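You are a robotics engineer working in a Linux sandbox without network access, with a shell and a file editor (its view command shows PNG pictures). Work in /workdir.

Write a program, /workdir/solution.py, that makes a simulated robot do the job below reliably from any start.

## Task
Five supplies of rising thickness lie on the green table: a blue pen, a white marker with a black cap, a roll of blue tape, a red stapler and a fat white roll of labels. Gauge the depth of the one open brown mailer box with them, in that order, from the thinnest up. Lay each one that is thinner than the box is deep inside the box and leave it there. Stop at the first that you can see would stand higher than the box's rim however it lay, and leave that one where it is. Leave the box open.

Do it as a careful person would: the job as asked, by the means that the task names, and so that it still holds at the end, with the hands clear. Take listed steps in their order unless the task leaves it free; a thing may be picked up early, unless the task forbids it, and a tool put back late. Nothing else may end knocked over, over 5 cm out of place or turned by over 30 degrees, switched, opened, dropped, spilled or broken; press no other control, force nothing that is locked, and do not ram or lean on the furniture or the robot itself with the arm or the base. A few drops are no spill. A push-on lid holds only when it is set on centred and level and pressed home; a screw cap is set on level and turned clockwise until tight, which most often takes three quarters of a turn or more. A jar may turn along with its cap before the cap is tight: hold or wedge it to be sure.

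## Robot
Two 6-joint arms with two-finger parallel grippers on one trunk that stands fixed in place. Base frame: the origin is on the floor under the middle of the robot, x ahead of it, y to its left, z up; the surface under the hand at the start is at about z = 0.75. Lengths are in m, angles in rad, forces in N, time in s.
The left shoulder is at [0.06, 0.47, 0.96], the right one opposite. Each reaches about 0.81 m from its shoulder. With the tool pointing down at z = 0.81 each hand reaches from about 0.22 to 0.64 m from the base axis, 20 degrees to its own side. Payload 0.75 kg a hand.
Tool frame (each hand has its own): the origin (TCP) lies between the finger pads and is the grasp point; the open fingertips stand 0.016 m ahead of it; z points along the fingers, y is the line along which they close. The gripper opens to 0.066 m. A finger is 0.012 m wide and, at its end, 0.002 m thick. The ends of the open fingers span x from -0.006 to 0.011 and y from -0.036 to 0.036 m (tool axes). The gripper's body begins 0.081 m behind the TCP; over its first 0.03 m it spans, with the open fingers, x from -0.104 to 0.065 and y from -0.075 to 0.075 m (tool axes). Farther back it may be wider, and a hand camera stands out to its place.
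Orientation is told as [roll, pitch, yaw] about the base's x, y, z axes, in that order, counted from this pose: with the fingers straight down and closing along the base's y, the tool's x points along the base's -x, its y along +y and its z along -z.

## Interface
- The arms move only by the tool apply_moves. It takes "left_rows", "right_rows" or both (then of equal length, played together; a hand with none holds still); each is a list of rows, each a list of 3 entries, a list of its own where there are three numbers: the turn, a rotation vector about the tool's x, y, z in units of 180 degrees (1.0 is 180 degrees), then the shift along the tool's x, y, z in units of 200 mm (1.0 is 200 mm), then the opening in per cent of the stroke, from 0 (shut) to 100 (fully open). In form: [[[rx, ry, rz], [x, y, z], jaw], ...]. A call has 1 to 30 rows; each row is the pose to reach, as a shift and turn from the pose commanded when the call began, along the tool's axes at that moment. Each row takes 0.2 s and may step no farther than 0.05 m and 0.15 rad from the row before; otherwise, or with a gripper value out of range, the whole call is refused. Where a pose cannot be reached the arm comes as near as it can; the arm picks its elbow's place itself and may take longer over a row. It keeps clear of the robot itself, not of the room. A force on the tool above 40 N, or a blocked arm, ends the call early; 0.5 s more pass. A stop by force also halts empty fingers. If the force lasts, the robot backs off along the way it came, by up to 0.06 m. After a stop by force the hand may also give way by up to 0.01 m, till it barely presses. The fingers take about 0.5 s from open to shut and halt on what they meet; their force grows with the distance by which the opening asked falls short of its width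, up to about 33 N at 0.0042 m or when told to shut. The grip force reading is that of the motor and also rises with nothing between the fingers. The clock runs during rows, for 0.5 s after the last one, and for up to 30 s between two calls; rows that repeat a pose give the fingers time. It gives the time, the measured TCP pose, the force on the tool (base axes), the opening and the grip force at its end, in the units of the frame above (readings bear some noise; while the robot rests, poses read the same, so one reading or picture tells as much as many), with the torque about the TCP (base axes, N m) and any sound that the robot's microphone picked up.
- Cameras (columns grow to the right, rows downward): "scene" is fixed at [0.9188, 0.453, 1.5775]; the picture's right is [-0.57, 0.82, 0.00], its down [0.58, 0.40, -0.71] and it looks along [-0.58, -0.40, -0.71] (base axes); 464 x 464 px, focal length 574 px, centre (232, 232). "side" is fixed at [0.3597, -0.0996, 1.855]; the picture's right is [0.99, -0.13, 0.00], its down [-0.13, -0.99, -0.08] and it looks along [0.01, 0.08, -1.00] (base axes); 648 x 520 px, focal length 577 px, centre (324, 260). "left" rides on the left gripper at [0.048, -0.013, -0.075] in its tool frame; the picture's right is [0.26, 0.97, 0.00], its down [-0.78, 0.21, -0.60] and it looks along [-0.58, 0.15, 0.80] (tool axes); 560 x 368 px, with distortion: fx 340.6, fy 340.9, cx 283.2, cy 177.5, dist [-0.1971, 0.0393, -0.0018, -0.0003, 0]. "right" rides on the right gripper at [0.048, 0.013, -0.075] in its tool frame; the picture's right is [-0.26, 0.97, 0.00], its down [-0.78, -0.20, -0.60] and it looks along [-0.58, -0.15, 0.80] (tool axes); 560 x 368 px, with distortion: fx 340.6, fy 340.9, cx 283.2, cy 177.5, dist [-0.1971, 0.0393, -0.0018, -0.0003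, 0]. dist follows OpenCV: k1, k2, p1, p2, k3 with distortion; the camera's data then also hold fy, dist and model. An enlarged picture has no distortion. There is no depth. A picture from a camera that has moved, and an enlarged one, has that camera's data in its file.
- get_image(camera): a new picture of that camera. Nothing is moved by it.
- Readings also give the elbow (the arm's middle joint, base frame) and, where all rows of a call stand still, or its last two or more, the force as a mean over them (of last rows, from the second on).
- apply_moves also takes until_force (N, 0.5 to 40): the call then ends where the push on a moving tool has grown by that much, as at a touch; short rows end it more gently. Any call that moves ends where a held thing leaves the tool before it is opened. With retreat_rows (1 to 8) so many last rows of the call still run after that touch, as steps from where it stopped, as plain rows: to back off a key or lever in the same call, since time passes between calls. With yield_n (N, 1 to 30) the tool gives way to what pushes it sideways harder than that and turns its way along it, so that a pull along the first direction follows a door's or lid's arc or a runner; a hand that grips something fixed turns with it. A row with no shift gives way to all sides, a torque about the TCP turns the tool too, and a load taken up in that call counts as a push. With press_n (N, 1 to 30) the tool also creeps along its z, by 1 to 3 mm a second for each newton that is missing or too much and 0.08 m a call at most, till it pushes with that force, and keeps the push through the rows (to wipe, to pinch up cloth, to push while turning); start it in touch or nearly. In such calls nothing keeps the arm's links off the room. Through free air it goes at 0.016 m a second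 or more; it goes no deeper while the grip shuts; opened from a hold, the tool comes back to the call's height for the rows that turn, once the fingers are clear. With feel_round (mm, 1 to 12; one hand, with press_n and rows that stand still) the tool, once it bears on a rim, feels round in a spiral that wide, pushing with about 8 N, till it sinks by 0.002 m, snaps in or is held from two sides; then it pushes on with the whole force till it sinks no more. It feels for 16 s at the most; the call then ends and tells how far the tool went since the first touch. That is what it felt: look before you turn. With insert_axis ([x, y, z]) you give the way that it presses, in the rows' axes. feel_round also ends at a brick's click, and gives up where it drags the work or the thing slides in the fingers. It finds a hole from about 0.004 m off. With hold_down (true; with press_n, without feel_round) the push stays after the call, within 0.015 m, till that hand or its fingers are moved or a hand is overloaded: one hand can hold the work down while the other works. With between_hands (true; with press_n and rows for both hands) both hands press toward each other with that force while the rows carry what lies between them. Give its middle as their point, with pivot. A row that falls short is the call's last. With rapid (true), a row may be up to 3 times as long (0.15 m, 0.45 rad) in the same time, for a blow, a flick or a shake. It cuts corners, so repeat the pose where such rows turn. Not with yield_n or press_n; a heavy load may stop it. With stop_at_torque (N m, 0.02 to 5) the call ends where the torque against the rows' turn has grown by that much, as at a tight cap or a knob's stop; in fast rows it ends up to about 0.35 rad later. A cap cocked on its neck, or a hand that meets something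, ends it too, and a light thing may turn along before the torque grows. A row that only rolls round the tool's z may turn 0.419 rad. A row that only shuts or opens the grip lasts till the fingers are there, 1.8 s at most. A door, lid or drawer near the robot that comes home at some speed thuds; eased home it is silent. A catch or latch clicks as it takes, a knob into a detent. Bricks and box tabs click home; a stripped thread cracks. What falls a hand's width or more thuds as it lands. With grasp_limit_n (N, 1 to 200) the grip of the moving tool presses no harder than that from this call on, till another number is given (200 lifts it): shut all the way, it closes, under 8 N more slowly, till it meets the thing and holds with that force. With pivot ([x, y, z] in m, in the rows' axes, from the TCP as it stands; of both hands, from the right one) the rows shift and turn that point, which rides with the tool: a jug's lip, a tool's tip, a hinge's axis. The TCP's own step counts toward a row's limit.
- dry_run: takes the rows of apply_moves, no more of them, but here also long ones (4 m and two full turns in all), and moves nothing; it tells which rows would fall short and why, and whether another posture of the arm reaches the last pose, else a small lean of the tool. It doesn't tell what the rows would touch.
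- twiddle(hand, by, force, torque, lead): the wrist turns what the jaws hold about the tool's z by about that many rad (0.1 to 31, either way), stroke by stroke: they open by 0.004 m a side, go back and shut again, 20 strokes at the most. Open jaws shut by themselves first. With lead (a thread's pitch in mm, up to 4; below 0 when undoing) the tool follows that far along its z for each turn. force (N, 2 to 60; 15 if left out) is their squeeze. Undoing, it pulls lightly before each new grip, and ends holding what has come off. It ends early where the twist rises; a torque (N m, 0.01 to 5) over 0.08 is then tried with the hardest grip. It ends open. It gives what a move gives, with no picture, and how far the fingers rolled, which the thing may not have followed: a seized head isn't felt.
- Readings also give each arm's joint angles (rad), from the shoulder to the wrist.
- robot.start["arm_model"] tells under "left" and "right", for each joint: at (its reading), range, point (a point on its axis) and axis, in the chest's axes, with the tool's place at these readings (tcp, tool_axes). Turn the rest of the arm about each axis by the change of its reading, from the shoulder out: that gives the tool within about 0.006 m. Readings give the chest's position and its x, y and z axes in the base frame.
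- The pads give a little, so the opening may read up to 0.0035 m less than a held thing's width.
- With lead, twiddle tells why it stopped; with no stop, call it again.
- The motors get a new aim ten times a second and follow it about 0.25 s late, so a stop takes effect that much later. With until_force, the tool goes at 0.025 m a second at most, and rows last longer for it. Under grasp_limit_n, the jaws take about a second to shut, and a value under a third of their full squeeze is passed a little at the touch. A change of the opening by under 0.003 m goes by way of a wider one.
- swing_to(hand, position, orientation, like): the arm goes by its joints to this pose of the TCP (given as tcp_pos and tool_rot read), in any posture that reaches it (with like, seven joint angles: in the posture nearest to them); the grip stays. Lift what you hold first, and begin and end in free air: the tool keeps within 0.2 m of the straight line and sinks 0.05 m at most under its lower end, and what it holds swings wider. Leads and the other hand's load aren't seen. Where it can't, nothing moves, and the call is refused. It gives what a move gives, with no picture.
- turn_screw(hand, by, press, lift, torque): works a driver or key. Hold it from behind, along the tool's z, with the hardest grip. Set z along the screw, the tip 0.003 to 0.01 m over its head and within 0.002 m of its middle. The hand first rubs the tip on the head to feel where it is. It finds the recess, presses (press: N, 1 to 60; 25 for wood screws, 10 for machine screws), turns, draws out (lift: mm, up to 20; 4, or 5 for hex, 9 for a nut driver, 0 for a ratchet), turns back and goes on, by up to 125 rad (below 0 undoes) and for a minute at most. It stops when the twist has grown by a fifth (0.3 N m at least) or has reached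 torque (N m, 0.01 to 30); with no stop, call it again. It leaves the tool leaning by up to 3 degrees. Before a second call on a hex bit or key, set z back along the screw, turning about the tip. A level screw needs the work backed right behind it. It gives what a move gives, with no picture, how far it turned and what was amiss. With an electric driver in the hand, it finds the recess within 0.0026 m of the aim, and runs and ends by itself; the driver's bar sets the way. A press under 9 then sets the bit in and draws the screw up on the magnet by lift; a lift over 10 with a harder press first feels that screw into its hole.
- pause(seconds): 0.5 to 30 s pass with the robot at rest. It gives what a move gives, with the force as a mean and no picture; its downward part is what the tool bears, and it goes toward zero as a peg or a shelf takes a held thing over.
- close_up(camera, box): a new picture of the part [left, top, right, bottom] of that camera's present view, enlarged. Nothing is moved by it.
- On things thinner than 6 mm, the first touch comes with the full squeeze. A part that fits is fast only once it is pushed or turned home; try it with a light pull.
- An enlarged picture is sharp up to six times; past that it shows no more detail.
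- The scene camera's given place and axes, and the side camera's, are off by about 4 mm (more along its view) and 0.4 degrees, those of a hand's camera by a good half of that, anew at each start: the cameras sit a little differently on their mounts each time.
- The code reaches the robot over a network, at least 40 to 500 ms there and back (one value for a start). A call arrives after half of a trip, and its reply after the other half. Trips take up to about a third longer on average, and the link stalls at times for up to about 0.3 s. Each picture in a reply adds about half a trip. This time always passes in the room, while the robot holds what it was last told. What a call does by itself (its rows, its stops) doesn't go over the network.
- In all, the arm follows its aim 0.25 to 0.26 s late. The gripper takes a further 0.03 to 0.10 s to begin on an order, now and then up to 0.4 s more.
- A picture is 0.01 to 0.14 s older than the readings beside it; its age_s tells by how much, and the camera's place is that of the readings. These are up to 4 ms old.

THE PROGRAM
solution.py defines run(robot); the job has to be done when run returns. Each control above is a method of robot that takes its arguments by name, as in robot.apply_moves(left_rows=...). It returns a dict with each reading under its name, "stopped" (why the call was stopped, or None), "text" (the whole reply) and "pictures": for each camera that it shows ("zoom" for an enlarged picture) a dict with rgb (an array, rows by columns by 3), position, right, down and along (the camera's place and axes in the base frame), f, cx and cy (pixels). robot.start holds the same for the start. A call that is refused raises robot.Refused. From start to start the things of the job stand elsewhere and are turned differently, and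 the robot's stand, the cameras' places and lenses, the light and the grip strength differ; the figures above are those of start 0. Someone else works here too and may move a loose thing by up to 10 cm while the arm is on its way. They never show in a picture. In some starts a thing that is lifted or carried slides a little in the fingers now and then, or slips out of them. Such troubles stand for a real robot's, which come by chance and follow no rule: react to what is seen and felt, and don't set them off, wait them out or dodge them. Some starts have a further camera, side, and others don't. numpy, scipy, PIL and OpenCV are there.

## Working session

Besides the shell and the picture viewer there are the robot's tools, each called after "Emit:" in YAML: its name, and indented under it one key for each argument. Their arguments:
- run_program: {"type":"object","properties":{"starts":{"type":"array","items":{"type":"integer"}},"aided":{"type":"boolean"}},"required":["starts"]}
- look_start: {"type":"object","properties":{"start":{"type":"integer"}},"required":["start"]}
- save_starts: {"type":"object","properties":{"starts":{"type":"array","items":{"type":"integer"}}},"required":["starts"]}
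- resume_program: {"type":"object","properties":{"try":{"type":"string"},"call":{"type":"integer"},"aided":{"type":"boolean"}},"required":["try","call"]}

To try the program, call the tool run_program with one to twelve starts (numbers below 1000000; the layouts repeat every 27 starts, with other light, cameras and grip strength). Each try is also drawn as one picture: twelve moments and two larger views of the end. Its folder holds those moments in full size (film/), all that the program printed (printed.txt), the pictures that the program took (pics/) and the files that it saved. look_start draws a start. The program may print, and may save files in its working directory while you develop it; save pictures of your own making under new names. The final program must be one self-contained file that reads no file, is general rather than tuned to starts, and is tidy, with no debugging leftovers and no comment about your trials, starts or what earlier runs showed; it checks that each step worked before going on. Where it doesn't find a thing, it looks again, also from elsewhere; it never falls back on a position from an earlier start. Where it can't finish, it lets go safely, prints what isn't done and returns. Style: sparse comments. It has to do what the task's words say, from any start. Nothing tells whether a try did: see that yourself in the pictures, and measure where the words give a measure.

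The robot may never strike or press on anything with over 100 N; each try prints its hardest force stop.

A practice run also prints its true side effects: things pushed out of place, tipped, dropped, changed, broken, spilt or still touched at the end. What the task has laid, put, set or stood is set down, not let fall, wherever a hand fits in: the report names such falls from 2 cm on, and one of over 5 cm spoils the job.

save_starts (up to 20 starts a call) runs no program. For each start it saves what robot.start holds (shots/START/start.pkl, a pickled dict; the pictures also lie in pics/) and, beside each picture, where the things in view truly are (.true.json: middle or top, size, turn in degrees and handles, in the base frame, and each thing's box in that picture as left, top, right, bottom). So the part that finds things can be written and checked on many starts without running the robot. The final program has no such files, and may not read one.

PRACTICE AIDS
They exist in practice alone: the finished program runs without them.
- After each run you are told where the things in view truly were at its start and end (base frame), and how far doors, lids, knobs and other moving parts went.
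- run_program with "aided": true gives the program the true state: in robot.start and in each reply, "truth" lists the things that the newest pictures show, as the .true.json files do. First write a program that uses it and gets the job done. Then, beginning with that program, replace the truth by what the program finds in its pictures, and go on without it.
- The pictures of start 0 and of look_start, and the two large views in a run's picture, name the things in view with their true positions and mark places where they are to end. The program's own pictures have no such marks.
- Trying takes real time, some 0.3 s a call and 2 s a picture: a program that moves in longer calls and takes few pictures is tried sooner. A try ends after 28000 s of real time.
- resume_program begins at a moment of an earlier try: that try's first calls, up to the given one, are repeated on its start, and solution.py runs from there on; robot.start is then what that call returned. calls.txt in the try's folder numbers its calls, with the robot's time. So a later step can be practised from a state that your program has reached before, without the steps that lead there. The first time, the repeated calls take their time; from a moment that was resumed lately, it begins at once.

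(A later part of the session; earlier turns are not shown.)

Emit:
run_program:
  starts: [5,6,7,8,10,12,13,14,15,16,20,26]
  aided: true

```text
start 5: the program ran to its end; ended at 297 s after 167 calls; force stops 0; side effects: none; picture: runs/013_start5/film.png
truly, at the start (base frame, m): pen middle [0.309, 0.099, 0.755], turned 63.0 degrees; mailer box top [0.637, 0.051, 0.753], turned -119.0 degrees; marker pen middle [0.322, -0.153, 0.759], turned -42.0 degrees; masking tape middle [0.32, 0.279, 0.762], turned -126.0 degrees; stapler middle [0.403, -0.289, 0.766], turned 172.0 degrees; stapler arm middle [0.402, -0.289, 0.791], turned to -0.0 degrees (shut 0.0, open 9.0); label roll middle [0.302, -0.4, 0.803], turned -90.0 degrees; dust flap middle [0.711, -0.18, 0.981], turned to 0.0 degrees (shut 0.0, open 60.0)
truly, at the end (base frame, m): pen middle [0.612, 0.185, 0.759], turned -154.0 degrees; mailer box top [0.637, 0.051, 0.753], turned -119.0 degrees; marker pen middle [0.694, 0.123, 0.761], turned -59.0 degrees; masking tape middle [0.6, -0.009, 0.765], turned -16.0 degrees; stapler middle [0.617, 0.103, 0.769], turned -19.0 degrees; label roll middle [0.302, -0.4, 0.803], turned -90.0 degrees
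truly, parts that move: stapler arm turns from 0 (shut) to 9 (open) degrees: -0 at the start, -0 to -0 on the way, -0 at the end; dust flap turns from 0 (shut) to 60 (open) degrees: 0 at the start, 0 to 0.6 on the way, 0.6 at the end; dust flap turns from 0 (shut) to 60 (open) degrees: 0 at the start, 0 to 0.2 on the way, 0.2 at the end; mailer box lid turns from 0 (shut) to 112 (open) degrees: 112.2 at the start, 112.2 to 113.1 on the way, 113.1 at the end; dust flap turns from 0 (shut) to 60 (open) degrees: 0 at the start, 0 to 0.1 on the way, 0.1 at the end; front flap turns from 0 (shut) to 90 (open) degrees: 90 at the start, 90 to 90 on the way, 90 at the end; front flap turns from 0 (shut) to 90 (open) degrees: 0 at the start, 0 to 0 on the way, 0 at the end; mailer box lid turns from 0 (shut) to 112 (open) degrees: 112.2 at the start, 112.2 to 112.4 on the way, 112.4 at the end
 | err [7. 9.] -1 tilt 54 z [0.751, 0.767]
   plan stapler [ 0.471 -1.     0.314  0.277 -0.004 -0.349  0.    -0.019 -0.072  1.787 -0.023 -0.052 -0.002] 0.69
go left room [  55.   39.   83. 1012.] ends [127.  62.] len 876 True
      [138 left t=251 cpu=66]
  follow stapler [-10.7  -4.7   2.9   4.2] 0.33 0.59 | err [-2.  1.] 4 tilt 0 z [0.75, 0.782]
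   lower 14 pos [-0.7 -0.  11.7] [-12.7, 26.2, 4.3]
   lower 11 pos [ 0.5 -2.  11.7] [0.3, 1.1, 4.7]
   lower 8 pos [-0.1 -2.   8.5] [2.3, -4.3, 5.0]
   lower 5 pos [-0.1 -1.3  4.5] [4.5, -6.5, 4.1]
   lower 2 pos [-2.4  1.2 -5.4] [4.3, -6.5, 3.4]
   relaxed [-2.5  1.4 -5.9] [-0.1, 0.7, 0.1]
  width 0.0299 short -5.4
      [147 left t=261 cpu=66]
   in hand [12.31  0.78 -1.81 -0.   -0.02] [-0.05 -0.04 -0.06 -0.02 -0.01  0.04  0.05  0.08  0.07  0.06  0.07  0.08  0.03  0.06 -0.02]
  lay at [ 0.616  0.105 -0.276  0.753] fall 0.003
go left room [39. 34. 69. 40.] ends [69. 39.] len 786 True
      [152 side t=278 cpu=70]
      [153 scene t=278 cpu=70]
box [0.644 0.065] [241.9 112.2] 0.0804 0.46 False | err [ 7. 14.] 0.9 lid 113.0
      [154 left t=278 cpu=71]
   in hand [ 5.88  0.05 -0.89  0.01 -0.  ] [-0.16 -0.    0.01 -0.03  0.02  0.04  0.05  0.05  0.05 -0.04 -0.01 -0.02 -0.02 -0.01 -0.01]
  swing 0.01 0.05 planned slope -0.02 | err [-3.  2.] 2 tilt 4 z [0.853, 0.896]
go left room [23. 39. 76. 48.] ends [39. 23.] len 93 True
   lower 14 pos [-2.6 -0.8  8. ] [5.6, -4.7, 3.6]
   lower 11 pos [-2.6 -0.3  4.4] [6.3, -5.7, 3.9]
   lower 8 pos [-2.7 -0.3  1.5] [6.3, -5.1, 4.2]
   lower 5 pos [-3.9  0.3 -4.1] [-7.4, 4.8, 2.5]
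   relaxed [-3.7  0.  -4.3] [15.9, -10.7, -0.9]
      [161 left t=287 cpu=71]
  before release 0.0299 | err [-0.  2.] 2 tilt 4 z [0.758, 0.799]
      [164 left t=291 cpu=71]
  follow stapler [-2.1 -1.3  1.1  2.3] 0.36 0.59 | err [-3.  0.] 4 tilt 0 z [0.753, 0.785]
go left room [  43.   24.   70. 1012.] ends [ 43. 127.] len 1017 True
      [166 side t=296 cpu=71]
      [167 scene t=296 cpu=72]
box [0.644 0.065] [241.8 112.4] 0.0799 0.52 False | err [ 7. 14.] 0.8 lid 113.1
  spot tape [0.607 0.001 0.    0.75 ] 1.65 | err [ 7. 10.] 0 tilt 0 z [0.753, 0.778]
  spot stapler [0.626 0.111 5.949 0.75 ] 1.21 | err [9. 8.] -0 tilt 0 z [0.753, 0.785]
  spot labels [ 0.308 -0.393  0.     0.75 ] 1.21 | err [6. 7.] 0 tilt 0 z [0.75, 0.856]
  spot marker [0.7   0.135 5.238 0.75 ] 1.26 | err [ 6. 12.] -1 tilt 36 z [0.748, 0.775]
  spot pen [0.619 0.194 3.582 0.75 ] 1.22 | err [7. 9.] -1 tilt 54 z [0.751, 0.767]
Done.

start 6: the program ran to its end; ended at 278 s after 176 calls; force stops 0; side effects: none; picture: runs/013_start6/film.png
truly, at the start (base frame, m): pen middle [0.302, 0.006, 0.755], turned 104.0 degrees; mailer box top [0.6, -0.036, 0.753], turned -1.0 degrees; marker pen middle [0.277, -0.154, 0.759], turned -180.0 degrees; masking tape middle [0.381, 0.314, 0.762], turned -148.0 degrees; stapler middle [0.371, -0.307, 0.766], turned -156.0 degrees; dust flap middle [0.437, 0.143, 0.981], turned to 0.0 degrees (shut 0.0, open 60.0); front flap middle [0.606, 0.239, 1.148], turned to 90.0 degrees (shut 0.0, open 90.0); mailer box lid middle [0.605, 0.171, 0.97], turned to 112.2 degrees (shut 0.0, open 112.0); stapler arm middle [0.37, -0.308, 0.791], turned to -0.0 degrees (shut 0.0, open 9.0); label roll middle [0.368, -0.45, 0.803], turned -90.0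 degrees
truly, at the end (base frame, m): pen middle [0.577, 0.056, 0.758], turned 179.0 degrees; mailer box top [0.603, -0.043, 0.753], turned 0.0 degrees; marker pen middle [0.573, 0.009, 0.761], turned 10.0 degrees; masking tape middle [0.652, -0.079, 0.765], turned -175.0 degrees; stapler middle [0.522, -0.084, 0.769], turned -132.0 degrees; dust flap middle [0.436, 0.143, 0.979], turned to 1.2 degrees (shut 0.0, open 60.0); label roll middle [0.368, -0.45, 0.803], turned -90.0 degrees
truly, parts that move: dust flap turns from 0 (shut) to 60 (open) degrees: 0 at the start, 0 to 1.2 on the way, 1.2 at the end; front flap turns from 0 (shut) to 90 (open) degrees: 90 at the start, 0 to 90.1 on the way, 0 at the end; mailer box lid turns from 0 (shut) to 112 (open) degrees: 112.2 at the start, 112.2 to 115.8 on the way, 115.8 at the end; stapler arm turns from 0 (shut) to 9 (open) degrees: -0 at the start, -0 to -0 on the way, -0 at the end; dust flap turns from 0 (shut) to 60 (open) degrees: 0 at the start, 0 to 0.2 on the way, 0.2 at the end; dust flap turns from 0 (shut) to 60 (open) degrees: 0 at the start, 0 to 0 on the way, 0 at the end; front flap turns from 0 (shut) to 90 (open) degrees: 0 at the start, 0 to 0 on the way, 0 at the end; front flap turns from 0 (shut) to 90 (open) degrees: 90 at the start, 90 to 90 on the way, 90 at the end
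238 cpu=81]
  follow stapler [ 1.4  7.4 -2.9  3.3] 0.29 0.52 | err [-4.  4.] -2 tilt 0 z [0.75, 0.782]
   lower 14 pos [ 2.6  1.5 15.7] [3.8, 1.7, 6.0]
   lower 11 pos [ 1.6  1.3 11.6] [1.7, 0.6, 6.0]
   lower 8 pos [1.3 1.2 8.4] [0.6, -0.1, 5.7]
   lower 5 pos [1.7 1.3 5.5] [2.1, 0.9, 5.5]
   lower 2 pos [1.4 1.3 2.7] [0.8, 0.1, 5.6]
   lower -1 pos [1.5 1.5 2.3] [-1.4, -0.6, 14.7]
   relaxed [2.1 1.6 2.6] [-4.2, -1.8, -1.0]
  width 0.0378 short 2.3
      [154 right t=247 cpu=81]
   in hand [-1.42  1.07 -1.39 -0.   -0.03] [0.01 0.06 0.02 0.08 0.08 0.11 0.11 0.1  0.1  0.08 0.08 0.06 0.09 0.06 0.05]
  lay at [ 0.524 -0.087 -2.3    0.753] fall 0.005
go right room [ 44.  40. 104.  44.] ends [62. 49.] len 732 True
      [157 side t=256 cpu=85]
      [158 scene t=256 cpu=85]
box [ 0.598 -0.049] [359.9 112.3] 0.0804 0.54 False | err [-4. -6.] -0.1 lid 114.6
      [159 right t=256 cpu=85]
   in hand [ 3.36 -0.06 -1.64  0.04 -0.  ] [-0.03  0.    0.   -0.01  0.01  0.01  0.08  0.08  0.07 -0.06 -0.14 -0.16 -0.15 -0.19 -0.22]
  swing 0.04 0.08 planned slope 0.04 | err [-4.  7.] 1 tilt 7 z [0.839, 0.887]
go right room [ 34.  39. 104.  61.] ends [49. 34.] len 84 True
   lower 14 pos [-1.1  0.2  8.2] [7.1, 4.3, 3.4]
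   lower 11 pos [-1.5 -0.2  5.9] [-11.0, -8.2, 4.4]
   lower 8 pos [-1.1  0.1  3.5] [-2.0, -2.1, 4.4]
   lower 5 pos [-0.9  0.3  1.4] [5.1, 3.8, 6.0]
   lower 2 pos [-0.3  1.   1.2] [0.4, 2.0, 6.1]
   lower -1 pos [-0.3  1.6 -0.2] [-14.5, -12.2, 8.5]
   lower -4 pos [-0.1  1.8 -0.5] [-9.7, -6.8, 11.0]
   lower -7 pos [ 0.5  1.7 -0.4] [-10.0, -8.5, 13.5]
   relaxed [1.2 1.6 1.3] [-24.2, -18.6, -1.0]
      [170 right t=266 cpu=86]
  before release 0.0376 | err [ 2. -2.] 0 tilt 1 z [0.755, 0.788]
      [173 right t=270 cpu=86]
  follow stapler [-2.   9.4  1.5  3.2] 0.24 0.52 | err [0. 6.] 2 tilt 0 z [0.753, 0.785]
go right room [  44.   27.  106. 1012.] ends [ 54. 127.] len 960 True
      [175 side t=278 cpu=89]
      [176 scene t=278 cpu=89]
box [ 0.598 -0.048] [360.  112.8] 0.0805 0.62 False | err [-5. -5.] -0.0 lid 115.8
  spot tape [ 0.654 -0.078  0.     0.75 ] 1.59 | err [2. 1.] 0 tilt 0 z [0.753, 0.778]
  spot stapler [ 0.522 -0.082  4.047  0.75 ] 1.21 | err [-0.  2.] 4 tilt 0 z [0.753, 0.785]
  spot labels [ 0.367 -0.453  0.     0.75 ] 1.3 | err [-1. -3.] 0 tilt 0 z [0.75, 0.856]
  spot marker [0.573 0.011 0.159 0.75 ] 1.05 | err [0. 2.] -1 tilt 36 z [0.748, 0.775]
  spot pen [0.582 0.056 3.121 0.75 ] 1.08 | err [ 5. -0.] -0 tilt 0 z [0.753, 0.763]
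Done.

start 7: the program ran to its end; ended at 369 s after 209 calls; force stops 0; side effects: none; picture: runs/013_start7/film.png
truly, at the start (base frame, m): pen middle [0.321, 0.098, 0.755], turned 159.0 degrees; mailer box top [0.602, -0.001, 0.753], turned 5.0 degrees; marker pen middle [0.268, -0.102, 0.759], turned -116.0 degrees; masking tape middle [0.27, 0.258, 0.762], turned 17.0 degrees; stapler middle [0.259, -0.26, 0.766], turned 132.0 degrees; dust flap middle [0.42, 0.159, 0.981], turned to 0.0 degrees (shut 0.0, open 60.0); stapler arm middle [0.258, -0.259, 0.791], turned to -0.0 degrees (shut 0.0, open 9.0); front flap middle [0.577, 0.273, 1.148], turned to 90.0 degrees (shut 0.0, open 90.0); mailer box lid middle [0.583, 0.206, 0.97], turned to 112.2 degrees (shut 0.0, open 112.0); label roll middle [0.32, -0.42, 0.803], turned -90.0 degrees; mailer box middle [0.602, 0.0, 0.792], turned 5.0 degrees
truly, at the end (base frame, m): pen middle [0.537, -0.094, 0.759], turned 163.0 degrees; mailer box top [0.605, 0.006, 0.753], turned 5.0 degrees; marker pen middle [0.528, 0.047, 0.762], turned 20.0 degrees; masking tape middle [0.657, -0.058, 0.765], turned 174.0 degrees; stapler middle [0.555, -0.006, 0.769], turned 39.0 degrees; dust flap middle [0.422, 0.17, 0.98], turned to 0.9 degrees (shut 0.0, open 60.0); label roll middle [0.32, -0.42, 0.803], turned -90.0 degrees
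truly, parts that move: dust flap turns from 0 (shut) to 60 (open) degrees: 0 at the start, 0 to 0.9 on the way, 0.9 at the end; stapler arm turns from 0 (shut) to 9 (open) degrees: -0 at the start, -0 to 0.6 on the way, -0 at the end; front flap turns from 0 (shut) to 90 (open) degrees: 90 at the start, 0 to 90.1 on the way, 0 at the end; mailer box lid turns from 0 (shut) to 112 (open) degrees: 112.2 at the start, 112.2 to 113.8 on the way, 113.8 at the end; dust flap turns from 0 (shut) to 60 (open) degrees: 0 at the start, 0 to 0 on the way, 0 at the end; dust flap turns from 0 (shut) to 60 (open) degrees: 0 at the start, 0 to 0.2 on the way, 0.2 at the end; dust flap turns from 0 (shut) to 60 (open) degrees: 0 at the start, 0 to 0.2 on the way, 0.2 at the end; dust flap turns from 0 (shut) to 60 (open) degrees: 0.3 at the start, 0.3 to 0.5 on the way, 0.5 at the end
  0.142 -0.003 -0.486  0.    -0.066 -0.033  0.622  0.06   0.095 -0.013] 0.94
go right room [  47.   37.   85. 1012.] ends [127.  49.] len 672 True
      [181 right t=329 cpu=89]
  follow stapler [11.4 -2.8  2.2  4.6] 0.43 0.48 | err [3. 1.] 3 tilt 0 z [0.75, 0.782]
   lower 14 pos [ 2.4 -0.8 14.9] [2.7, -0.4, 6.7]
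   lower 11 pos [ 1.9 -0.9 11. ] [-1.3, -1.4, 6.7]
   lower 8 pos [ 2.1 -0.9  8.6] [0.4, -0.4, 5.7]
   lower 5 pos [ 2.3 -0.7  4.8] [0.6, -1.4, 6.0]
   lower 2 pos [ 2.  -0.5  2.5] [-0.8, -1.5, 5.8]
   lower -1 pos [ 2.  -0.7 -1.1] [-0.4, -0.9, 6.9]
   relaxed [ 2.6 -0.6 -1.3] [-0.9, -2.0, -0.7]
  width 0.0323 short -1.1
      [191 right t=340 cpu=89]
   in hand [-11.09  -0.36  -0.63   0.01  -0.02] [-0.02  0.2   0.2   0.14  0.2   0.21  0.21  0.21  0.17  0.16  0.14 -0.08 -0.09 -0.11 -0.11]
  lay at [ 0.56  -0.012  0.719  0.753] fall 0.006
go right room [31. 30. 85. 35.] ends [31. 78.] len 822 True
      [194 side t=349 cpu=91]
      [195 scene t=349 cpu=91]
box [0.603 0.006] [  5.1 112. ] 0.0816 0.45 False | err [-2.  0.] 0.1 lid 113.7
      [196 right t=349 cpu=92]
   in hand [ 4.83 -0.52 -1.45  0.06 -0.01] [-0.05 -0.04 -0.   -0.   -0.01 -0.07  0.2   0.24  0.22  0.22 -0.12 -0.08 -0.08 -0.12 -0.12]
  swing 0.06 0.24 planned slope 0.06 | err [ 4. -0.] 2 tilt 12 z [0.843, 0.896]
go right room [ 50.  40. 112.  51.] ends [78. 50.] len 81 True
   lower 14 pos [-1.3  0.7  5.5] [4.0, 3.6, 2.8]
   lower 11 pos [-1.8  0.5  1.6] [6.8, 6.1, 3.9]
   lower 8 pos [-1.4  0.9  1. ] [4.5, 4.0, 4.9]
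   lower 5 pos [-2.5  0.5 -2.6] [5.7, 5.1, 4.7]
   relaxed [-2.8  0.4 -2.9] [-17.6, -15.7, -1.7]
      [203 right t=358 cpu=92]
  before release 0.0323 | err [ 3. -4.] 2 tilt 11 z [0.753, 0.795]
      [206 right t=362 cpu=92]
  follow stapler [-9.4 -2.   0.4  8. ] 0.36 0.52 | err [-4. -8.] 3 tilt 0 z [0.753, 0.785]
go right room [  45.   27.  111. 1012.] ends [ 59. 127.] len 945 True
      [208 side t=368 cpu=93]
      [209 scene t=368 cpu=93]
box [0.603 0.002] [  5.2 111.9] 0.0798 0.48 False | err [-2. -4.] 0.2 lid 113.8
  spot tape [ 0.652 -0.058  0.     0.75 ] 1.51 | err [-5.  0.] 0 tilt 0 z [0.753, 0.778]
  spot stapler [ 0.552 -0.002  6.95   0.75 ] 1.31 | err [-3.  4.] -1 tilt 0 z [0.753, 0.785]
  spot labels [ 0.316 -0.421  0.     0.75 ] 1.41 | err [-4. -1.] 0 tilt 0 z [0.75, 0.856]
  spot marker [0.52  0.047 0.344 0.75 ] 1.03 | err [-8.  0.] -0 tilt 18 z [0.75, 0.773]
  spot pen [ 0.53  -0.096  2.825  0.75 ] 0.91 | err [-7. -2.] -1 tilt 36 z [0.751, 0.766]
Done.

start 8: the program ran to its end; ended at 441 s after 255 calls; force stops 0; side effects: none; picture: runs/013_start8/film.png
truly, at the start (base frame, m): pen middle [0.278, 0.147, 0.755], turned -21.0 degrees; mailer box top [0.599, -0.016, 0.753], turned 0.0 degrees; marker pen middle [0.337, -0.067, 0.759], turned -84.0 degrees; masking tape middle [0.331, 0.318, 0.762], turned 39.0 degrees; stapler middle [0.296, -0.245, 0.766], turned -148.0 degrees; dust flap middle [0.432, 0.159, 0.981], turned to 0.0 degrees (shut 0.0, open 60.0); stapler arm middle [0.295, -0.246, 0.791], turned to -0.0 degrees (shut 0.0, open 9.0); front flap middle [0.599, 0.259, 1.148], turned to 90.0 degrees (shut 0.0, open 90.0); mailer box lid middle [0.599, 0.191, 0.97], turned to 112.2 degrees (shut 0.0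, open 112.0); mailer box middle [0.599, -0.015, 0.792], turned 0.0 degrees; label roll middle [0.269, -0.45, 0.803], turned -90.0 degrees
truly, at the end (base frame, m): pen middle [0.527, 0.071, 0.757], turned -5.0 degrees; mailer box top [0.597, -0.024, 0.753], turned 1.0 degrees; marker pen middle [0.56, 0.051, 0.762], turned 171.0 degrees; masking tape middle [0.647, -0.052, 0.765], turned 163.0 degrees; stapler middle [0.539, -0.074, 0.769], turned 74.0 degrees; label roll middle [0.269, -0.45, 0.803], turned -90.0 degrees; dust flap middle [0.427, 0.16, 0.979], turned to 0.8 degrees (shut 0.0, open 60.0)
truly, parts that move: dust flap turns from 0 (shut) to 60 (open) degrees: 0 at the start, 0 to 0.8 on the way, 0.8 at the end; stapler arm turns from 0 (shut) to 9 (open) degrees: -0 at the start, -0 to 0.9 on the way, -0 at the end; front flap turns from 0 (shut) to 90 (open) degrees: 90 at the start, 0 to 90.1 on the way, 0 at the end; mailer box lid turns from 0 (shut) to 112 (open) degrees: 112.2 at the start, 112.2 to 116.1 on the way, 116.1 at the end; dust flap turns from 0 (shut) to 60 (open) degrees: 0 at the start, 0 to 0.1 on the way, 0.1 at the end; dust flap turns from 0 (shut) to 60 (open) degrees: 0 at the start, 0 to 0.1 on the way, 0.1 at the end; front flap turns from 0 (shut) to 90 (open) degrees: 0 at the start, 0 to 0 on the way, 0 at the end; front flap turns from 0 (shut) to 90 (open) degrees: 90 at the start, 90 to 90 on the way, 90 at the end
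.002] 0.49
go right room [  53.   38.  111. 1012.] ends [127.  89.] len 504 True
      [224 right t=393 cpu=104]
  follow stapler [-11.4   3.7  -6.4   5.4] 0.42 0.52 | err [-13.   5.] -7 tilt 0 z [0.75, 0.782]
   lower 14 pos [ 0.8  2.2 15.4] [3.1, 2.7, 6.8]
   lower 11 pos [ 0.4  1.9 12. ] [2.5, 1.2, 6.4]
   lower 8 pos [0.6 2.3 9.1] [2.7, 1.8, 6.3]
   lower 5 pos [0.4 2.1 6.6] [3.3, 2.5, 6.4]
   lower 2 pos [0.  1.9 2.8] [2.5, 1.3, 6.5]
   lower -1 pos [0.  1.5 0.2] [0.9, -0.4, 6.3]
   lower -4 pos [ 0.2  2.1 -3.1] [1.5, 1.4, 5.7]
   relaxed [ 0.7  2.  -3. ] [-6.5, -6.8, -2.4]
  width 0.0315 short -3.1
      [235 right t=405 cpu=104]
   in hand [-14.91  -0.56  -1.83  -0.02   0.03] [0.09 0.04 0.11 0.14 0.14 0.14 0.12 0.12 0.12 0.12 0.1  0.11 0.04 0.09 0.  ]
  lay at [ 0.541 -0.069  1.231  0.753] fall 0.002
go right room [41. 36. 61. 48.] ends [45. 41.] len 744 True
      [238 side t=415 cpu=107]
      [239 scene t=415 cpu=108]
box [ 0.605 -0.02 ] [360.5 113.1] 0.0802 0.45 False | err [9. 4.] -0.5 lid 114.9
      [240 right t=415 cpu=108]
   in hand [-0.89 -0.06  0.01 -0.12  0.  ] [-0.14 -0.11 -0.08  0.05  0.05  0.08  0.1   0.1   0.1  -0.03  0.   -0.   -0.06 -0.09 -0.1 ]
  swing -0.12 0.1 planned slope -0.02 | err [5. 4.] -0 tilt 3 z [0.847, 0.886]
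go right room [26. 39. 61. 59.] ends [41. 26.] len 93 True
   lower 14 pos [-0.9 -1.   7.3] [5.4, 5.0, 4.0]
   lower 11 pos [-1.9 -1.8  3. ] [-11.5, -8.4, 2.2]
   lower 8 pos [-1.3 -1.7 -0.2] [4.6, 2.7, 3.9]
   lower 5 pos [-1.  -1.8 -1.4] [8.7, 7.1, 5.0]
   lower 2 pos [-0.8 -2.6 -3.5] [-1.5, 0.2, 5.2]
   relaxed [-0.8 -2.6 -3.2] [-4.9, -5.2, -2.2]
      [248 right t=425 cpu=108]
  before release 0.0318 | err [2. 5.] -3 tilt 2 z [0.753, 0.786]
      [251 right t=429 cpu=108]
  follow stapler [-2.3  2.4  1.5  5.8] 0.48 0.55 | err [-1.  8.] -2 tilt 0 z [0.753, 0.785]
go right room [  46.   21.   69. 1012.] ends [ 46. 127.] len 1005 True
      [254 side t=440 cpu=112]
      [255 scene t=440 cpu=112]
box [ 0.604 -0.025] [360.2 117.3] 0.0803 0.53 False | err [ 7. -1.] -0.8 lid 116.1
  spot tape [ 0.653 -0.051  0.     0.75 ] 1.69 | err [6. 1.] 0 tilt 0 z [0.753, 0.778]
  spot stapler [ 0.545 -0.07   1.289  0.75 ] 1.35 | err [6. 4.] -0 tilt 0 z [0.753, 0.785]
  spot labels [ 0.272 -0.448  0.     0.75 ] 1.36 | err [3. 2.] 0 tilt 0 z [0.75, 0.856]
  spot marker [0.568 0.052 2.967 0.75 ] 1.27 | err [8. 1.] -1 tilt 18 z [0.75, 0.773]
  spot pen [0.533 0.075 6.179 0.75 ] 0.75 | err [6. 4.] -1 tilt 36 z [0.75, 0.765]
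Done.

start 10: the program ran to its end; ended at 290 s after 180 calls; force stops 0; side effects: none; picture: runs/013_start10/film.png
truly, at the start (base frame, m): pen middle [0.355, -0.025, 0.755], turned -79.0 degrees; mailer box top [0.665, -0.145, 0.753], turned -94.0 degrees; marker pen middle [0.295, -0.197, 0.759], turned 32.0 degrees; masking tape middle [0.426, 0.233, 0.762], turned 108.0 degrees; stapler middle [0.306, -0.371, 0.766], turned 115.0 degrees; stapler arm middle [0.305, -0.37, 0.791], turned to -0.0 degrees (shut 0.0, open 9.0); label roll middle [0.284, -0.6, 0.803], turned -90.0 degrees; mailer box middle [0.666, -0.145, 0.792], turned -94.0 degrees; dust flap middle [0.828, -0.324, 0.981], turned to 0.0 degrees (shut 0.0, open 60.0); bagged grey top middle [0.629, -0.591, 0.783], turned -91.0 degrees; bagged light blue top middle [0.628, -0.622, 0.798], turned -88.0 degrees; bagged black top middle [0.657, -0.584, 0.764], turned -92.0 degrees; bagged rainbow top middle [0.685, -0.662, 0.815], turned -93.0 degrees
truly, at the end (base frame, m): pen middle [0.728, -0.231, 0.757], turned -122.0 degrees; mailer box top [0.662, -0.142, 0.753], turned -95.0 degrees; marker pen middle [0.696, -0.232, 0.762], turned 57.0 degrees; masking tape middle [0.631, -0.075, 0.765], turned 9.0 degrees; stapler middle [0.649, -0.191, 0.769], turned -142.0 degrees
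truly, parts that move: stapler arm turns from 0 (shut) to 9 (open) degrees: -0 at the start, -0 to -0 on the way, -0 at the end; dust flap turns from 0 (shut) to 60 (open) degrees: 0 at the start, 0 to 0.7 on the way, 0.7 at the end; mailer box lid turns from 0 (shut) to 112 (open) degrees: 112.2 at the start, 112.2 to 112.2 on the way, 112.2 at the end; front flap turns from 0 (shut) to 90 (open) degrees: 0 at the start, 0 to 0 on the way, 0 at the end; mailer box lid turns from 0 (shut) to 112 (open) degrees: -0 at the start, -0 to -0 on the way, -0 at the end; front flap turns from 0 (shut) to 90 (open) degrees: 0 at the start, 0 to 0 on the way, 0 at the end; front flap turns from 0 (shut) to 90 (open) degrees: 90 at the start, 90 to 90 on the way, 90 at the end; mailer box lid turns from 0 (shut) to 112 (open) degrees: 112.5 at the start, 112.5 to 112.5 on the way, 112.5 at the end
561 True
      [149 right t=247 cpu=72]
  follow stapler [ 0.  21.2 -2.   4. ] 0.51 0.52 | err [-5. 15.] -3 tilt 0 z [0.75, 0.782]
   lower 14 pos [ 2.9  2.3 16.1] [3.1, 4.3, 7.2]
   lower 11 pos [ 3.   1.8 12.7] [3.6, 4.0, 5.5]
   lower 8 pos [3.4 1.3 9.7] [3.2, 3.4, 5.9]
   lower 5 pos [2.9 0.5 6.8] [0.5, 1.5, 5.9]
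   lower 2 pos [2.9 0.4 3.8] [1.4, 0.3, 7.1]
   lower -1 pos [2.5 0.5 0.4] [1.5, 0.5, 7.7]
   lower -4 pos [ 2.7  0.4 -0.7] [-0.7, 1.3, 13.5]
   relaxed [ 2.7  0.5 -0.6] [-2.7, -0.2, 1.4]
  width 0.0373 short -0.7
      [160 right t=258 cpu=73]
   in hand [-6.61  5.42 -2.14 -0.   -0.02] [ 0.05  0.26  0.22  0.27  0.18  0.19  0.17  0.31  0.19  0.18  0.26  0.16  0.04  0.03 -0.05]
  lay at [ 0.637 -0.197 -2.511  0.753] fall 0.001
go right room [44. 39. 72. 30.] ends [61. 72.] len 822 True
      [163 side t=269 cpu=77]
      [164 scene t=269 cpu=77]
box [ 0.661 -0.15 ] [266.3 111.7] 0.0804 0.33 False | err [-2. -7.] 0.3 lid 114.2
      [165 right t=269 cpu=77]
   in hand [ 1.82  0.17  0.16  0.11 -0.01] [ 0.04  0.1   0.04  0.06  0.1   0.1   0.34  0.35  0.37  0.35 -0.12 -0.15 -0.16 -0.15 -0.12]
  swing 0.11 0.37 planned slope -0.0 | err [-10.  -6.] -2 tilt 7 z [0.839, 0.883]
go right room [ 45.  35. 110.  69.] ends [72. 45.] len 66 True
   lower 14 pos [-1.1 -3.   6.9] [2.8, 2.1, 2.7]
   lower 11 pos [-0.7 -2.9  5.5] [-1.7, -0.6, 3.6]
   lower 8 pos [ 0.3 -2.6  4.4] [7.0, 4.0, 4.4]
   lower 5 pos [ 0.2 -2.8  2. ] [-7.0, -3.3, 4.5]
   lower 2 pos [ 0.7 -2.7  1.5] [-7.5, -3.7, 8.4]
   lower -1 pos [ 0.7 -2.8  1.3] [-22.3, -11.0, 10.6]
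   relaxed [ 0.8 -2.7  1.5] [5.4, 2.6, 0.7]
      [174 right t=278 cpu=78]
  before release 0.0373 | err [-12.  -6.] -2 tilt 6 z [0.753, 0.789]
      [177 right t=282 cpu=78]
  follow stapler [13.   9.5 -0.8  1.1] 0.44 0.67 | err [1. 4.] -3 tilt 0 z [0.753, 0.785]
go right room [  45.   25.  111. 1012.] ends [ 52. 127.] len 927 True
      [179 side t=290 cpu=81]
      [180 scene t=290 cpu=81]
box [ 0.658 -0.148] [265.3 111.8] 0.0798 0.41 False | err [-4. -6.] 0.3 lid 115.3
  spot tape [ 0.63 -0.08  0.    0.75] 1.77 | err [-1. -5.] 0 tilt 0 z [0.753, 0.778]
  spot stapler [ 0.645 -0.202  3.798  0.75 ] 1.38 | err [ -4. -11.] -0 tilt 0 z [0.753, 0.785]
  spot labels [ 0.281 -0.606  0.     0.75 ] 1.16 | err [-3. -6.] 0 tilt 0 z [0.75, 0.856]
  spot marker [ 0.695 -0.237  0.98   0.75 ] 1.32 | err [-1. -5.] -1 tilt 0 z [0.753, 0.771]
  spot pen [ 0.729 -0.239  4.168  0.75 ] 1.56 | err [ 1. -8.] 1 tilt 54 z [0.749, 0.765]
Done.

start 12: the program ran to its end; ended at 389 s after 229 calls; force stops 0; side effects: none; picture: runs/013_start12/film.png
truly, at the start (base frame, m): pen middle [0.268, 0.098, 0.755], turned -133.0 degrees; mailer box top [0.597, 0.003, 0.753], turned -124.0 degrees; marker pen middle [0.284, -0.059, 0.759], turned -158.0 degrees; masking tape middle [0.313, 0.33, 0.762], turned -163.0 degrees; stapler middle [0.28, -0.199, 0.766], turned 107.0 degrees; stapler arm middle [0.28, -0.198, 0.791], turned to -0.0 degrees (shut 0.0, open 9.0); dust flap middle [0.65, -0.234, 0.981], turned to 0.0 degrees (shut 0.0, open 60.0); mailer box middle [0.598, 0.002, 0.792], turned -124.0 degrees; label roll middle [0.233, -0.45, 0.803], turned -90.0 degrees; mailer box lid middle [0.77, -0.112, 0.97], turned to 112.2 degrees (shut 0.0, open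 112.0); bagged grey top middle [0.579, -0.441, 0.783], turned -91.0 degrees
truly, at the end (base frame, m): pen middle [0.483, 0.004, 0.759], turned -144.0 degrees; mailer box top [0.599, 0.005, 0.753], turned -124.0 degrees; marker pen middle [0.652, -0.057, 0.762], turned 38.0 degrees; masking tape middle [0.592, 0.105, 0.765], turned 85.0 degrees; stapler middle [0.584, -0.016, 0.769], turned -150.0 degrees; label roll middle [0.233, -0.45, 0.803], turned -90.0 degrees
truly, parts that move: stapler arm turns from 0 (shut) to 9 (open) degrees: -0 at the start, -0 to 5.3 on the way, -0 at the end; dust flap turns from 0 (shut) to 60 (open) degrees: 0 at the start, 0 to 0.7 on the way, 0.7 at the end; mailer box lid turns from 0 (shut) to 112 (open) degrees: 112.2 at the start, 112.2 to 175 on the way, 175 at the end; dust flap turns from 0 (shut) to 60 (open) degrees: 0 at the start, 0 to 0.1 on the way, 0.1 at the end; dust flap turns from 0 (shut) to 60 (open) degrees: 0 at the start, 0 to 0.1 on the way, 0.1 at the end; front flap turns from 0 (shut) to 90 (open) degrees: 0 at the start, 0 to 0 on the way, 0 at the end; front flap turns from 0 (shut) to 90 (open) degrees: 90 at the start, 90 to 90 on the way, 90 at the end; front flap turns from 0 (shut) to 90 (open) degrees: 0 at the start, 0 to 0 on the way, 0 at the end
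 -0.024 -0.44   0.044 -0.012 -0.003] 0.31
go right room [  65.   37.   87. 1012.] ends [127.  78.] len 690 True
      [200 right t=349 cpu=92]
  follow stapler [ -2.5 -12.1   2.5   2.2] 0.59 0.63 | err [  4. -12.] 4 tilt 0 z [0.75, 0.782]
   lower 14 pos [ 2.5  1.8 15.6] [-6.9, -6.2, 5.4]
   lower 11 pos [ 2.6  2.2 12. ] [-8.8, -6.5, 5.8]
   lower 8 pos [2.7 2.3 9.9] [-9.8, -7.0, 5.4]
   lower 5 pos [2.8 2.1 6. ] [-9.0, -6.0, 6.5]
   lower 2 pos [3.5 2.9 3.6] [-6.0, -5.9, 6.4]
   lower -1 pos [ 3.3  2.8 -0. ] [-8.7, -6.8, 5.7]
   lower -4 pos [ 3.7  3.  -0.7] [-10.3, -8.2, 8.9]
   relaxed [5.4 3.7 0.1] [-2.6, -1.0, -1.7]
  width 0.0373 short -0.7
      [211 right t=361 cpu=92]
   in hand [-0.96  3.24 -0.11 -0.   -0.07] [-0.13  0.05  0.36  0.42  0.41  0.41  0.58  0.5   0.57  0.53  0.43  0.39  0.32  0.17  0.06]
  lay at [ 0.573 -0.016 -2.583  0.753] fall 0.003
go right room [42. 38. 87. 25.] ends [53. 69.] len 657 True
      [214 side t=371 cpu=95]
      [215 scene t=371 cpu=95]
box [0.599 0.01 ] [237.4 112.6] 0.0805 0.49 False | err [1. 5.] 1.4 lid 119.7
      [216 right t=371 cpu=96]
   in hand [0.95 0.77 0.43 0.05 0.01] [-0.04 -0.03 -0.02 -0.02 -0.02  0.06  0.53  0.53  0.55 -0.13 -0.13 -0.17 -0.11 -0.11 -0.09]
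  swing 0.05 0.55 planned slope 0.04 | err [-13.  -1.] 1 tilt 5 z [0.835, 0.881]
go right room [ 34.  36. 114.  72.] ends [69. 34.] len 66 True
   lower 14 pos [-2.4 -1.2  7.2] [-2.5, -2.3, 3.7]
   lower 11 pos [-2.8 -1.5  3.3] [-12.7, -12.7, 4.3]
   lower 8 pos [-2.1 -0.8  3.3] [-20.0, -18.9, 7.4]
   lower 5 pos [-1.7 -0.5  3.2] [-20.7, -19.2, 8.6]
   relaxed [-1.6 -0.7  5.4] [-6.4, -6.1, -0.6]
      [223 right t=379 cpu=96]
  before release 0.0373 | err [-11.   0.] 2 tilt 1 z [0.754, 0.788]
      [226 right t=383 cpu=96]
  follow stapler [15.5 11.6 -0.4  5.9] 0.33 0.6 | err [ 4. 12.] 2 tilt 0 z [0.753, 0.785]
go right room [  45.   28.  111. 1012.] ends [ 60. 127.] len 891 True
      [228 side t=388 cpu=96]
      [229 scene t=388 cpu=96]
box [0.599 0.01 ] [237.1 174.3] 0.0806 0.53 True | err [-0.  5.] 1.1 lid 175.0
  spot tape [0.599 0.111 0.    0.75 ] 1.74 | err [7. 6.] 0 tilt 0 z [0.753, 0.778]
  spot stapler [ 0.588 -0.012  3.666  0.75 ] 1.48 | err [4. 4.] 0 tilt 0 z [0.753, 0.785]
  spot labels [ 0.24  -0.447  0.     0.75 ] 1.28 | err [7. 3.] 0 tilt 0 z [0.75, 0.856]
  spot marker [ 0.658 -0.051  0.655  0.75 ] 1.58 | err [6. 6.] -0 tilt 18 z [0.75, 0.773]
  spot pen [0.491 0.01  3.792 0.75 ] 1.25 | err [8. 6.] 1 tilt 72 z [0.752, 0.766]
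Done.

start 13: the program ran to its end; ended at 279 s after 174 calls; force stops 0; side effects: none; picture: runs/013_start13/film.png
truly, at the start (base frame, m): pen middle [0.34, 0.0, 0.755], turned -96.0 degrees; mailer box top [0.55, -0.018, 0.753], turned -84.0 degrees; marker pen middle [0.244, -0.05, 0.759], turned -117.0 degrees; masking tape middle [0.366, 0.359, 0.762], turned -55.0 degrees; stapler middle [0.257, -0.278, 0.766], turned 161.0 degrees; stapler arm middle [0.256, -0.278, 0.791], turned to -0.0 degrees (shut 0.0, open 9.0); dust flap middle [0.709, 0.165, 0.981], turned to 0.0 degrees (shut 0.0, open 60.0); mailer box middle [0.551, -0.018, 0.792], turned -84.0 degrees; label roll middle [0.271, -0.45, 0.803], turned -90.0 degrees; bagged navy top middle [0.617, 0.427, 0.782], turned -88.0 degrees; dust flap middle [0.741, -0.168, 0.981], turned to 0.0 degrees (shut 0.0, open 60.0); mailer box lid middle [0.756, 0.002, 0.97], turned to 112.2 degrees (shut 0.0, open 112.0)
truly, at the end (base frame, m): pen middle [0.592, -0.121, 0.759], turned 28.0 degrees; mailer box top [0.549, -0.016, 0.753], turned -84.0 degrees; marker pen middle [0.609, 0.004, 0.762], turned -68.0 degrees; masking tape middle [0.482, 0.05, 0.765], turned -173.0 degrees; stapler middle [0.532, -0.074, 0.769], turned 48.0 degrees; label roll middle [0.271, -0.45, 0.803], turned -90.0 degrees
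truly, parts that move: stapler arm turns from 0 (shut) to 9 (open) degrees: -0 at the start, -0 to -0 on the way, -0 at the end; dust flap turns from 0 (shut) to 60 (open) degrees: 0 at the start, 0 to 0.1 on the way, 0.1 at the end; dust flap turns from 0 (shut) to 60 (open) degrees: 0 at the start, 0 to 0.1 on the way, 0.1 at the end; mailer box lid turns from 0 (shut) to 112 (open) degrees: 112.2 at the start, 112.2 to 114 on the way, 114 at the end; dust flap turns from 0 (shut) to 60 (open) degrees: 0 at the start, 0 to 0 on the way, 0 at the end; front flap turns from 0 (shut) to 90 (open) degrees: 0 at the start, 0 to 0 on the way, 0 at the end; front flap turns from 0 (shut) to 90 (open) degrees: 90 at the start, 90 to 90 on the way, 90 at the end; front flap turns from 0 (shut) to 90 (open) degrees: 0 at the start, 0 to 0 on the way, 0 at the end
127.  71.] len 594 True
      [143 right t=240 cpu=75]
  follow stapler [9.1 1.1 2.7 4.9] 0.52 0.56 | err [5. 1.] 2 tilt 0 z [0.75, 0.782]
   lower 14 pos [ 2.3  1.5 15.5] [2.6, 0.3, 7.3]
   lower 11 pos [ 2.3  2.  12.6] [3.7, 0.9, 8.0]
   lower 8 pos [2.  1.8 9.5] [2.9, 0.4, 6.9]
   lower 5 pos [1.8 1.9 5.7] [3.1, -0.5, 7.3]
   lower 2 pos [1.5 1.7 2.6] [-0.1, -1.3, 5.8]
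   lower -1 pos [ 1.7  1.8 -0.2] [-0.1, -1.8, 10.0]
   lower -4 pos [ 2.   2.1 -0.5] [-2.7, -3.8, 17.4]
   relaxed [ 2.5  2.3 -0.2] [-5.5, -3.0, -3.5]
  width 0.0379 short -0.5
      [154 right t=250 cpu=75]
   in hand [-9.27  0.54 -0.42 -0.   -0.04] [ 0.08  0.12  0.29  0.26  0.3   0.27  0.24  0.26  0.23  0.23  0.24  0.22  0.1   0.07 -0.01]
  lay at [ 0.526 -0.074  0.875  0.753] fall 0.0
go right room [13. 39. 86. 33.] ends [13. 68.] len 780 True
      [157 side t=260 cpu=79]
      [158 scene t=260 cpu=79]
box [ 0.55 -0.02] [276.1 116.2] 0.0803 0.46 False | err [ 1. -4.] 0.1 lid 113.6
      [159 right t=260 cpu=80]
   in hand [-4.27  0.37 -2.29 -0.07  0.01] [ 0.04  0.06  0.02  0.05  0.06  0.09  0.08  0.12  0.1   0.1  -0.17 -0.17 -0.2  -0.19 -0.19]
  swing -0.07 0.12 planned slope -0.0 | err [-6. -1.] 2 tilt 8 z [0.834, 0.887]
go right room [ 52.  38. 107.  73.] ends [68. 52.] len 66 True
   lower 14 pos [ 0.9 -2.1 10.4] [3.0, 2.9, 4.0]
   lower 11 pos [ 1.  -2.3  7.5] [2.5, 2.6, 4.4]
   lower 8 pos [ 0.6 -2.1  4.1] [3.4, 4.0, 4.9]
   lower 5 pos [ 0.3 -2.6  1.4] [-13.8, -11.8, 5.9]
   lower 2 pos [ 0.8 -2.3  1.3] [-5.1, -3.4, 9.6]
   lower -1 pos [ 1.2 -2.2  1.2] [-20.3, -17.0, 11.8]
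   relaxed [ 1.2 -2.   1.5] [-13.3, -11.8, 0.2]
      [168 right t=270 cpu=80]
  before release 0.0375 | err [-6. -1.] 2 tilt 0 z [0.753, 0.785]
      [171 right t=274 cpu=80]
  follow stapler [ 9.1  8.7 -0.1  2.7] 0.57 0.6 | err [3. 9.] 2 tilt 0 z [0.753, 0.785]
go right room [  46.   25.  108. 1012.] ends [ 60. 127.] len 912 True
      [173 side t=278 cpu=80]
      [174 scene t=278 cpu=80]
box [ 0.549 -0.021] [276.2 116.4] 0.0802 0.51 False | err [-0. -5.] 0.2 lid 114.0
  spot tape [0.487 0.049 0.    0.75 ] 1.48 | err [ 5. -1.] 0 tilt 0 z [0.753, 0.778]
  spot stapler [ 0.539 -0.071  0.86   0.75 ] 1.12 | err [7. 3.] 1 tilt 0 z [0.753, 0.785]
  spot labels [ 0.271 -0.454  0.     0.75 ] 0.98 | err [-0. -4.] 0 tilt 0 z [0.75, 0.856]
  spot marker [0.616 0.005 5.075 0.75 ] 1.05 | err [7. 1.] -1 tilt 18 z [0.75, 0.773]
  spot pen [ 0.598 -0.12   0.476  0.75 ] 0.84 | err [6. 1.] -1 tilt 36 z [0.751, 0.766]
Done.

start 14: the program ran to its end; ended at 749 s after 301 calls; force stops 1, the hardest at 40 N; side effects: none; picture: runs/013_start14/film.png
truly, at the start (base frame, m): pen middle [0.325, 0.082, 0.755], turned 130.0 degrees; mailer box top [0.623, 0.059, 0.753], turned 163.0 degrees; marker pen middle [0.279, -0.075, 0.759], turned -31.0 degrees; masking tape middle [0.289, 0.373, 0.762], turned 21.0 degrees; stapler middle [0.374, -0.289, 0.766], turned 167.0 degrees; dust flap middle [0.411, -0.061, 0.981], turned to 0.0 degrees (shut 0.0, open 60.0); front flap middle [0.542, -0.206, 1.148], turned to 87.4 degrees (shut 0.0, open 90.0); mailer box lid middle [0.562, -0.141, 0.97], turned to 112.7 degrees (shut 0.0, open 112.0); stapler arm middle [0.373, -0.289, 0.791], turned to -0.0 degrees (shut 0.0, open 9.0); mailer box middle [0.623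, 0.058, 0.792], turned 163.0 degrees; label roll middle [0.32, -0.399, 0.803], turned -90.0 degrees
truly, at the end (base frame, m): pen middle [0.519, 0.04, 0.758], turned 99.0 degrees; mailer box top [0.623, 0.059, 0.753], turned 163.0 degrees; marker pen middle [0.565, 0.16, 0.762], turned 19.0 degrees; masking tape middle [0.608, 0.012, 0.765], turned 142.0 degrees; stapler middle [0.608, 0.126, 0.769], turned -163.0 degrees; label roll middle [0.321, -0.399, 0.803], turned -93.0 degrees; dust flap middle [0.411, -0.062, 0.98], turned to 0.5 degrees (shut 0.0, open 60.0)
truly, parts that move: dust flap turns from 0 (shut) to 60 (open) degrees: 0 at the start, 0 to 0.5 on the way, 0.5 at the end; front flap turns from 0 (shut) to 90 (open) degrees: 87.4 at the start, 0 to 87.5 on the way, 0 at the end; mailer box lid turns from 0 (shut) to 112 (open) degrees: 112.7 at the start, 112.7 to 113.2 on the way, 113.2 at the end; stapler arm turns from 0 (shut) to 9 (open) degrees: -0 at the start, -0 to 0.9 on the way, -0 at the end; dust flap turns from 0 (shut) to 60 (open) degrees: 0 at the start, 0 to 0.3 on the way, 0.3 at the end; dust flap turns from 0 (shut) to 60 (open) degrees: 0 at the start, 0 to 0.4 on the way, 0.4 at the end; front flap turns from 0 (shut) to 90 (open) degrees: 0 at the start, 0 to 0 on the way, 0 at the end; front flap turns from 0 (shut) to 90 (open) degrees: 0 at the start, 0 to 0 on the way, 0 at the end
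 stapler [ 0.2   -1.     0.416  0.674 -0.     0.421  0.     0.046 -0.045  0.533  0.035  0.099 -0.005] 0.67
go left room [  62.   37.   85. 1012.] ends [106.  74.] len 552 True
      [273 left t=705 cpu=168]
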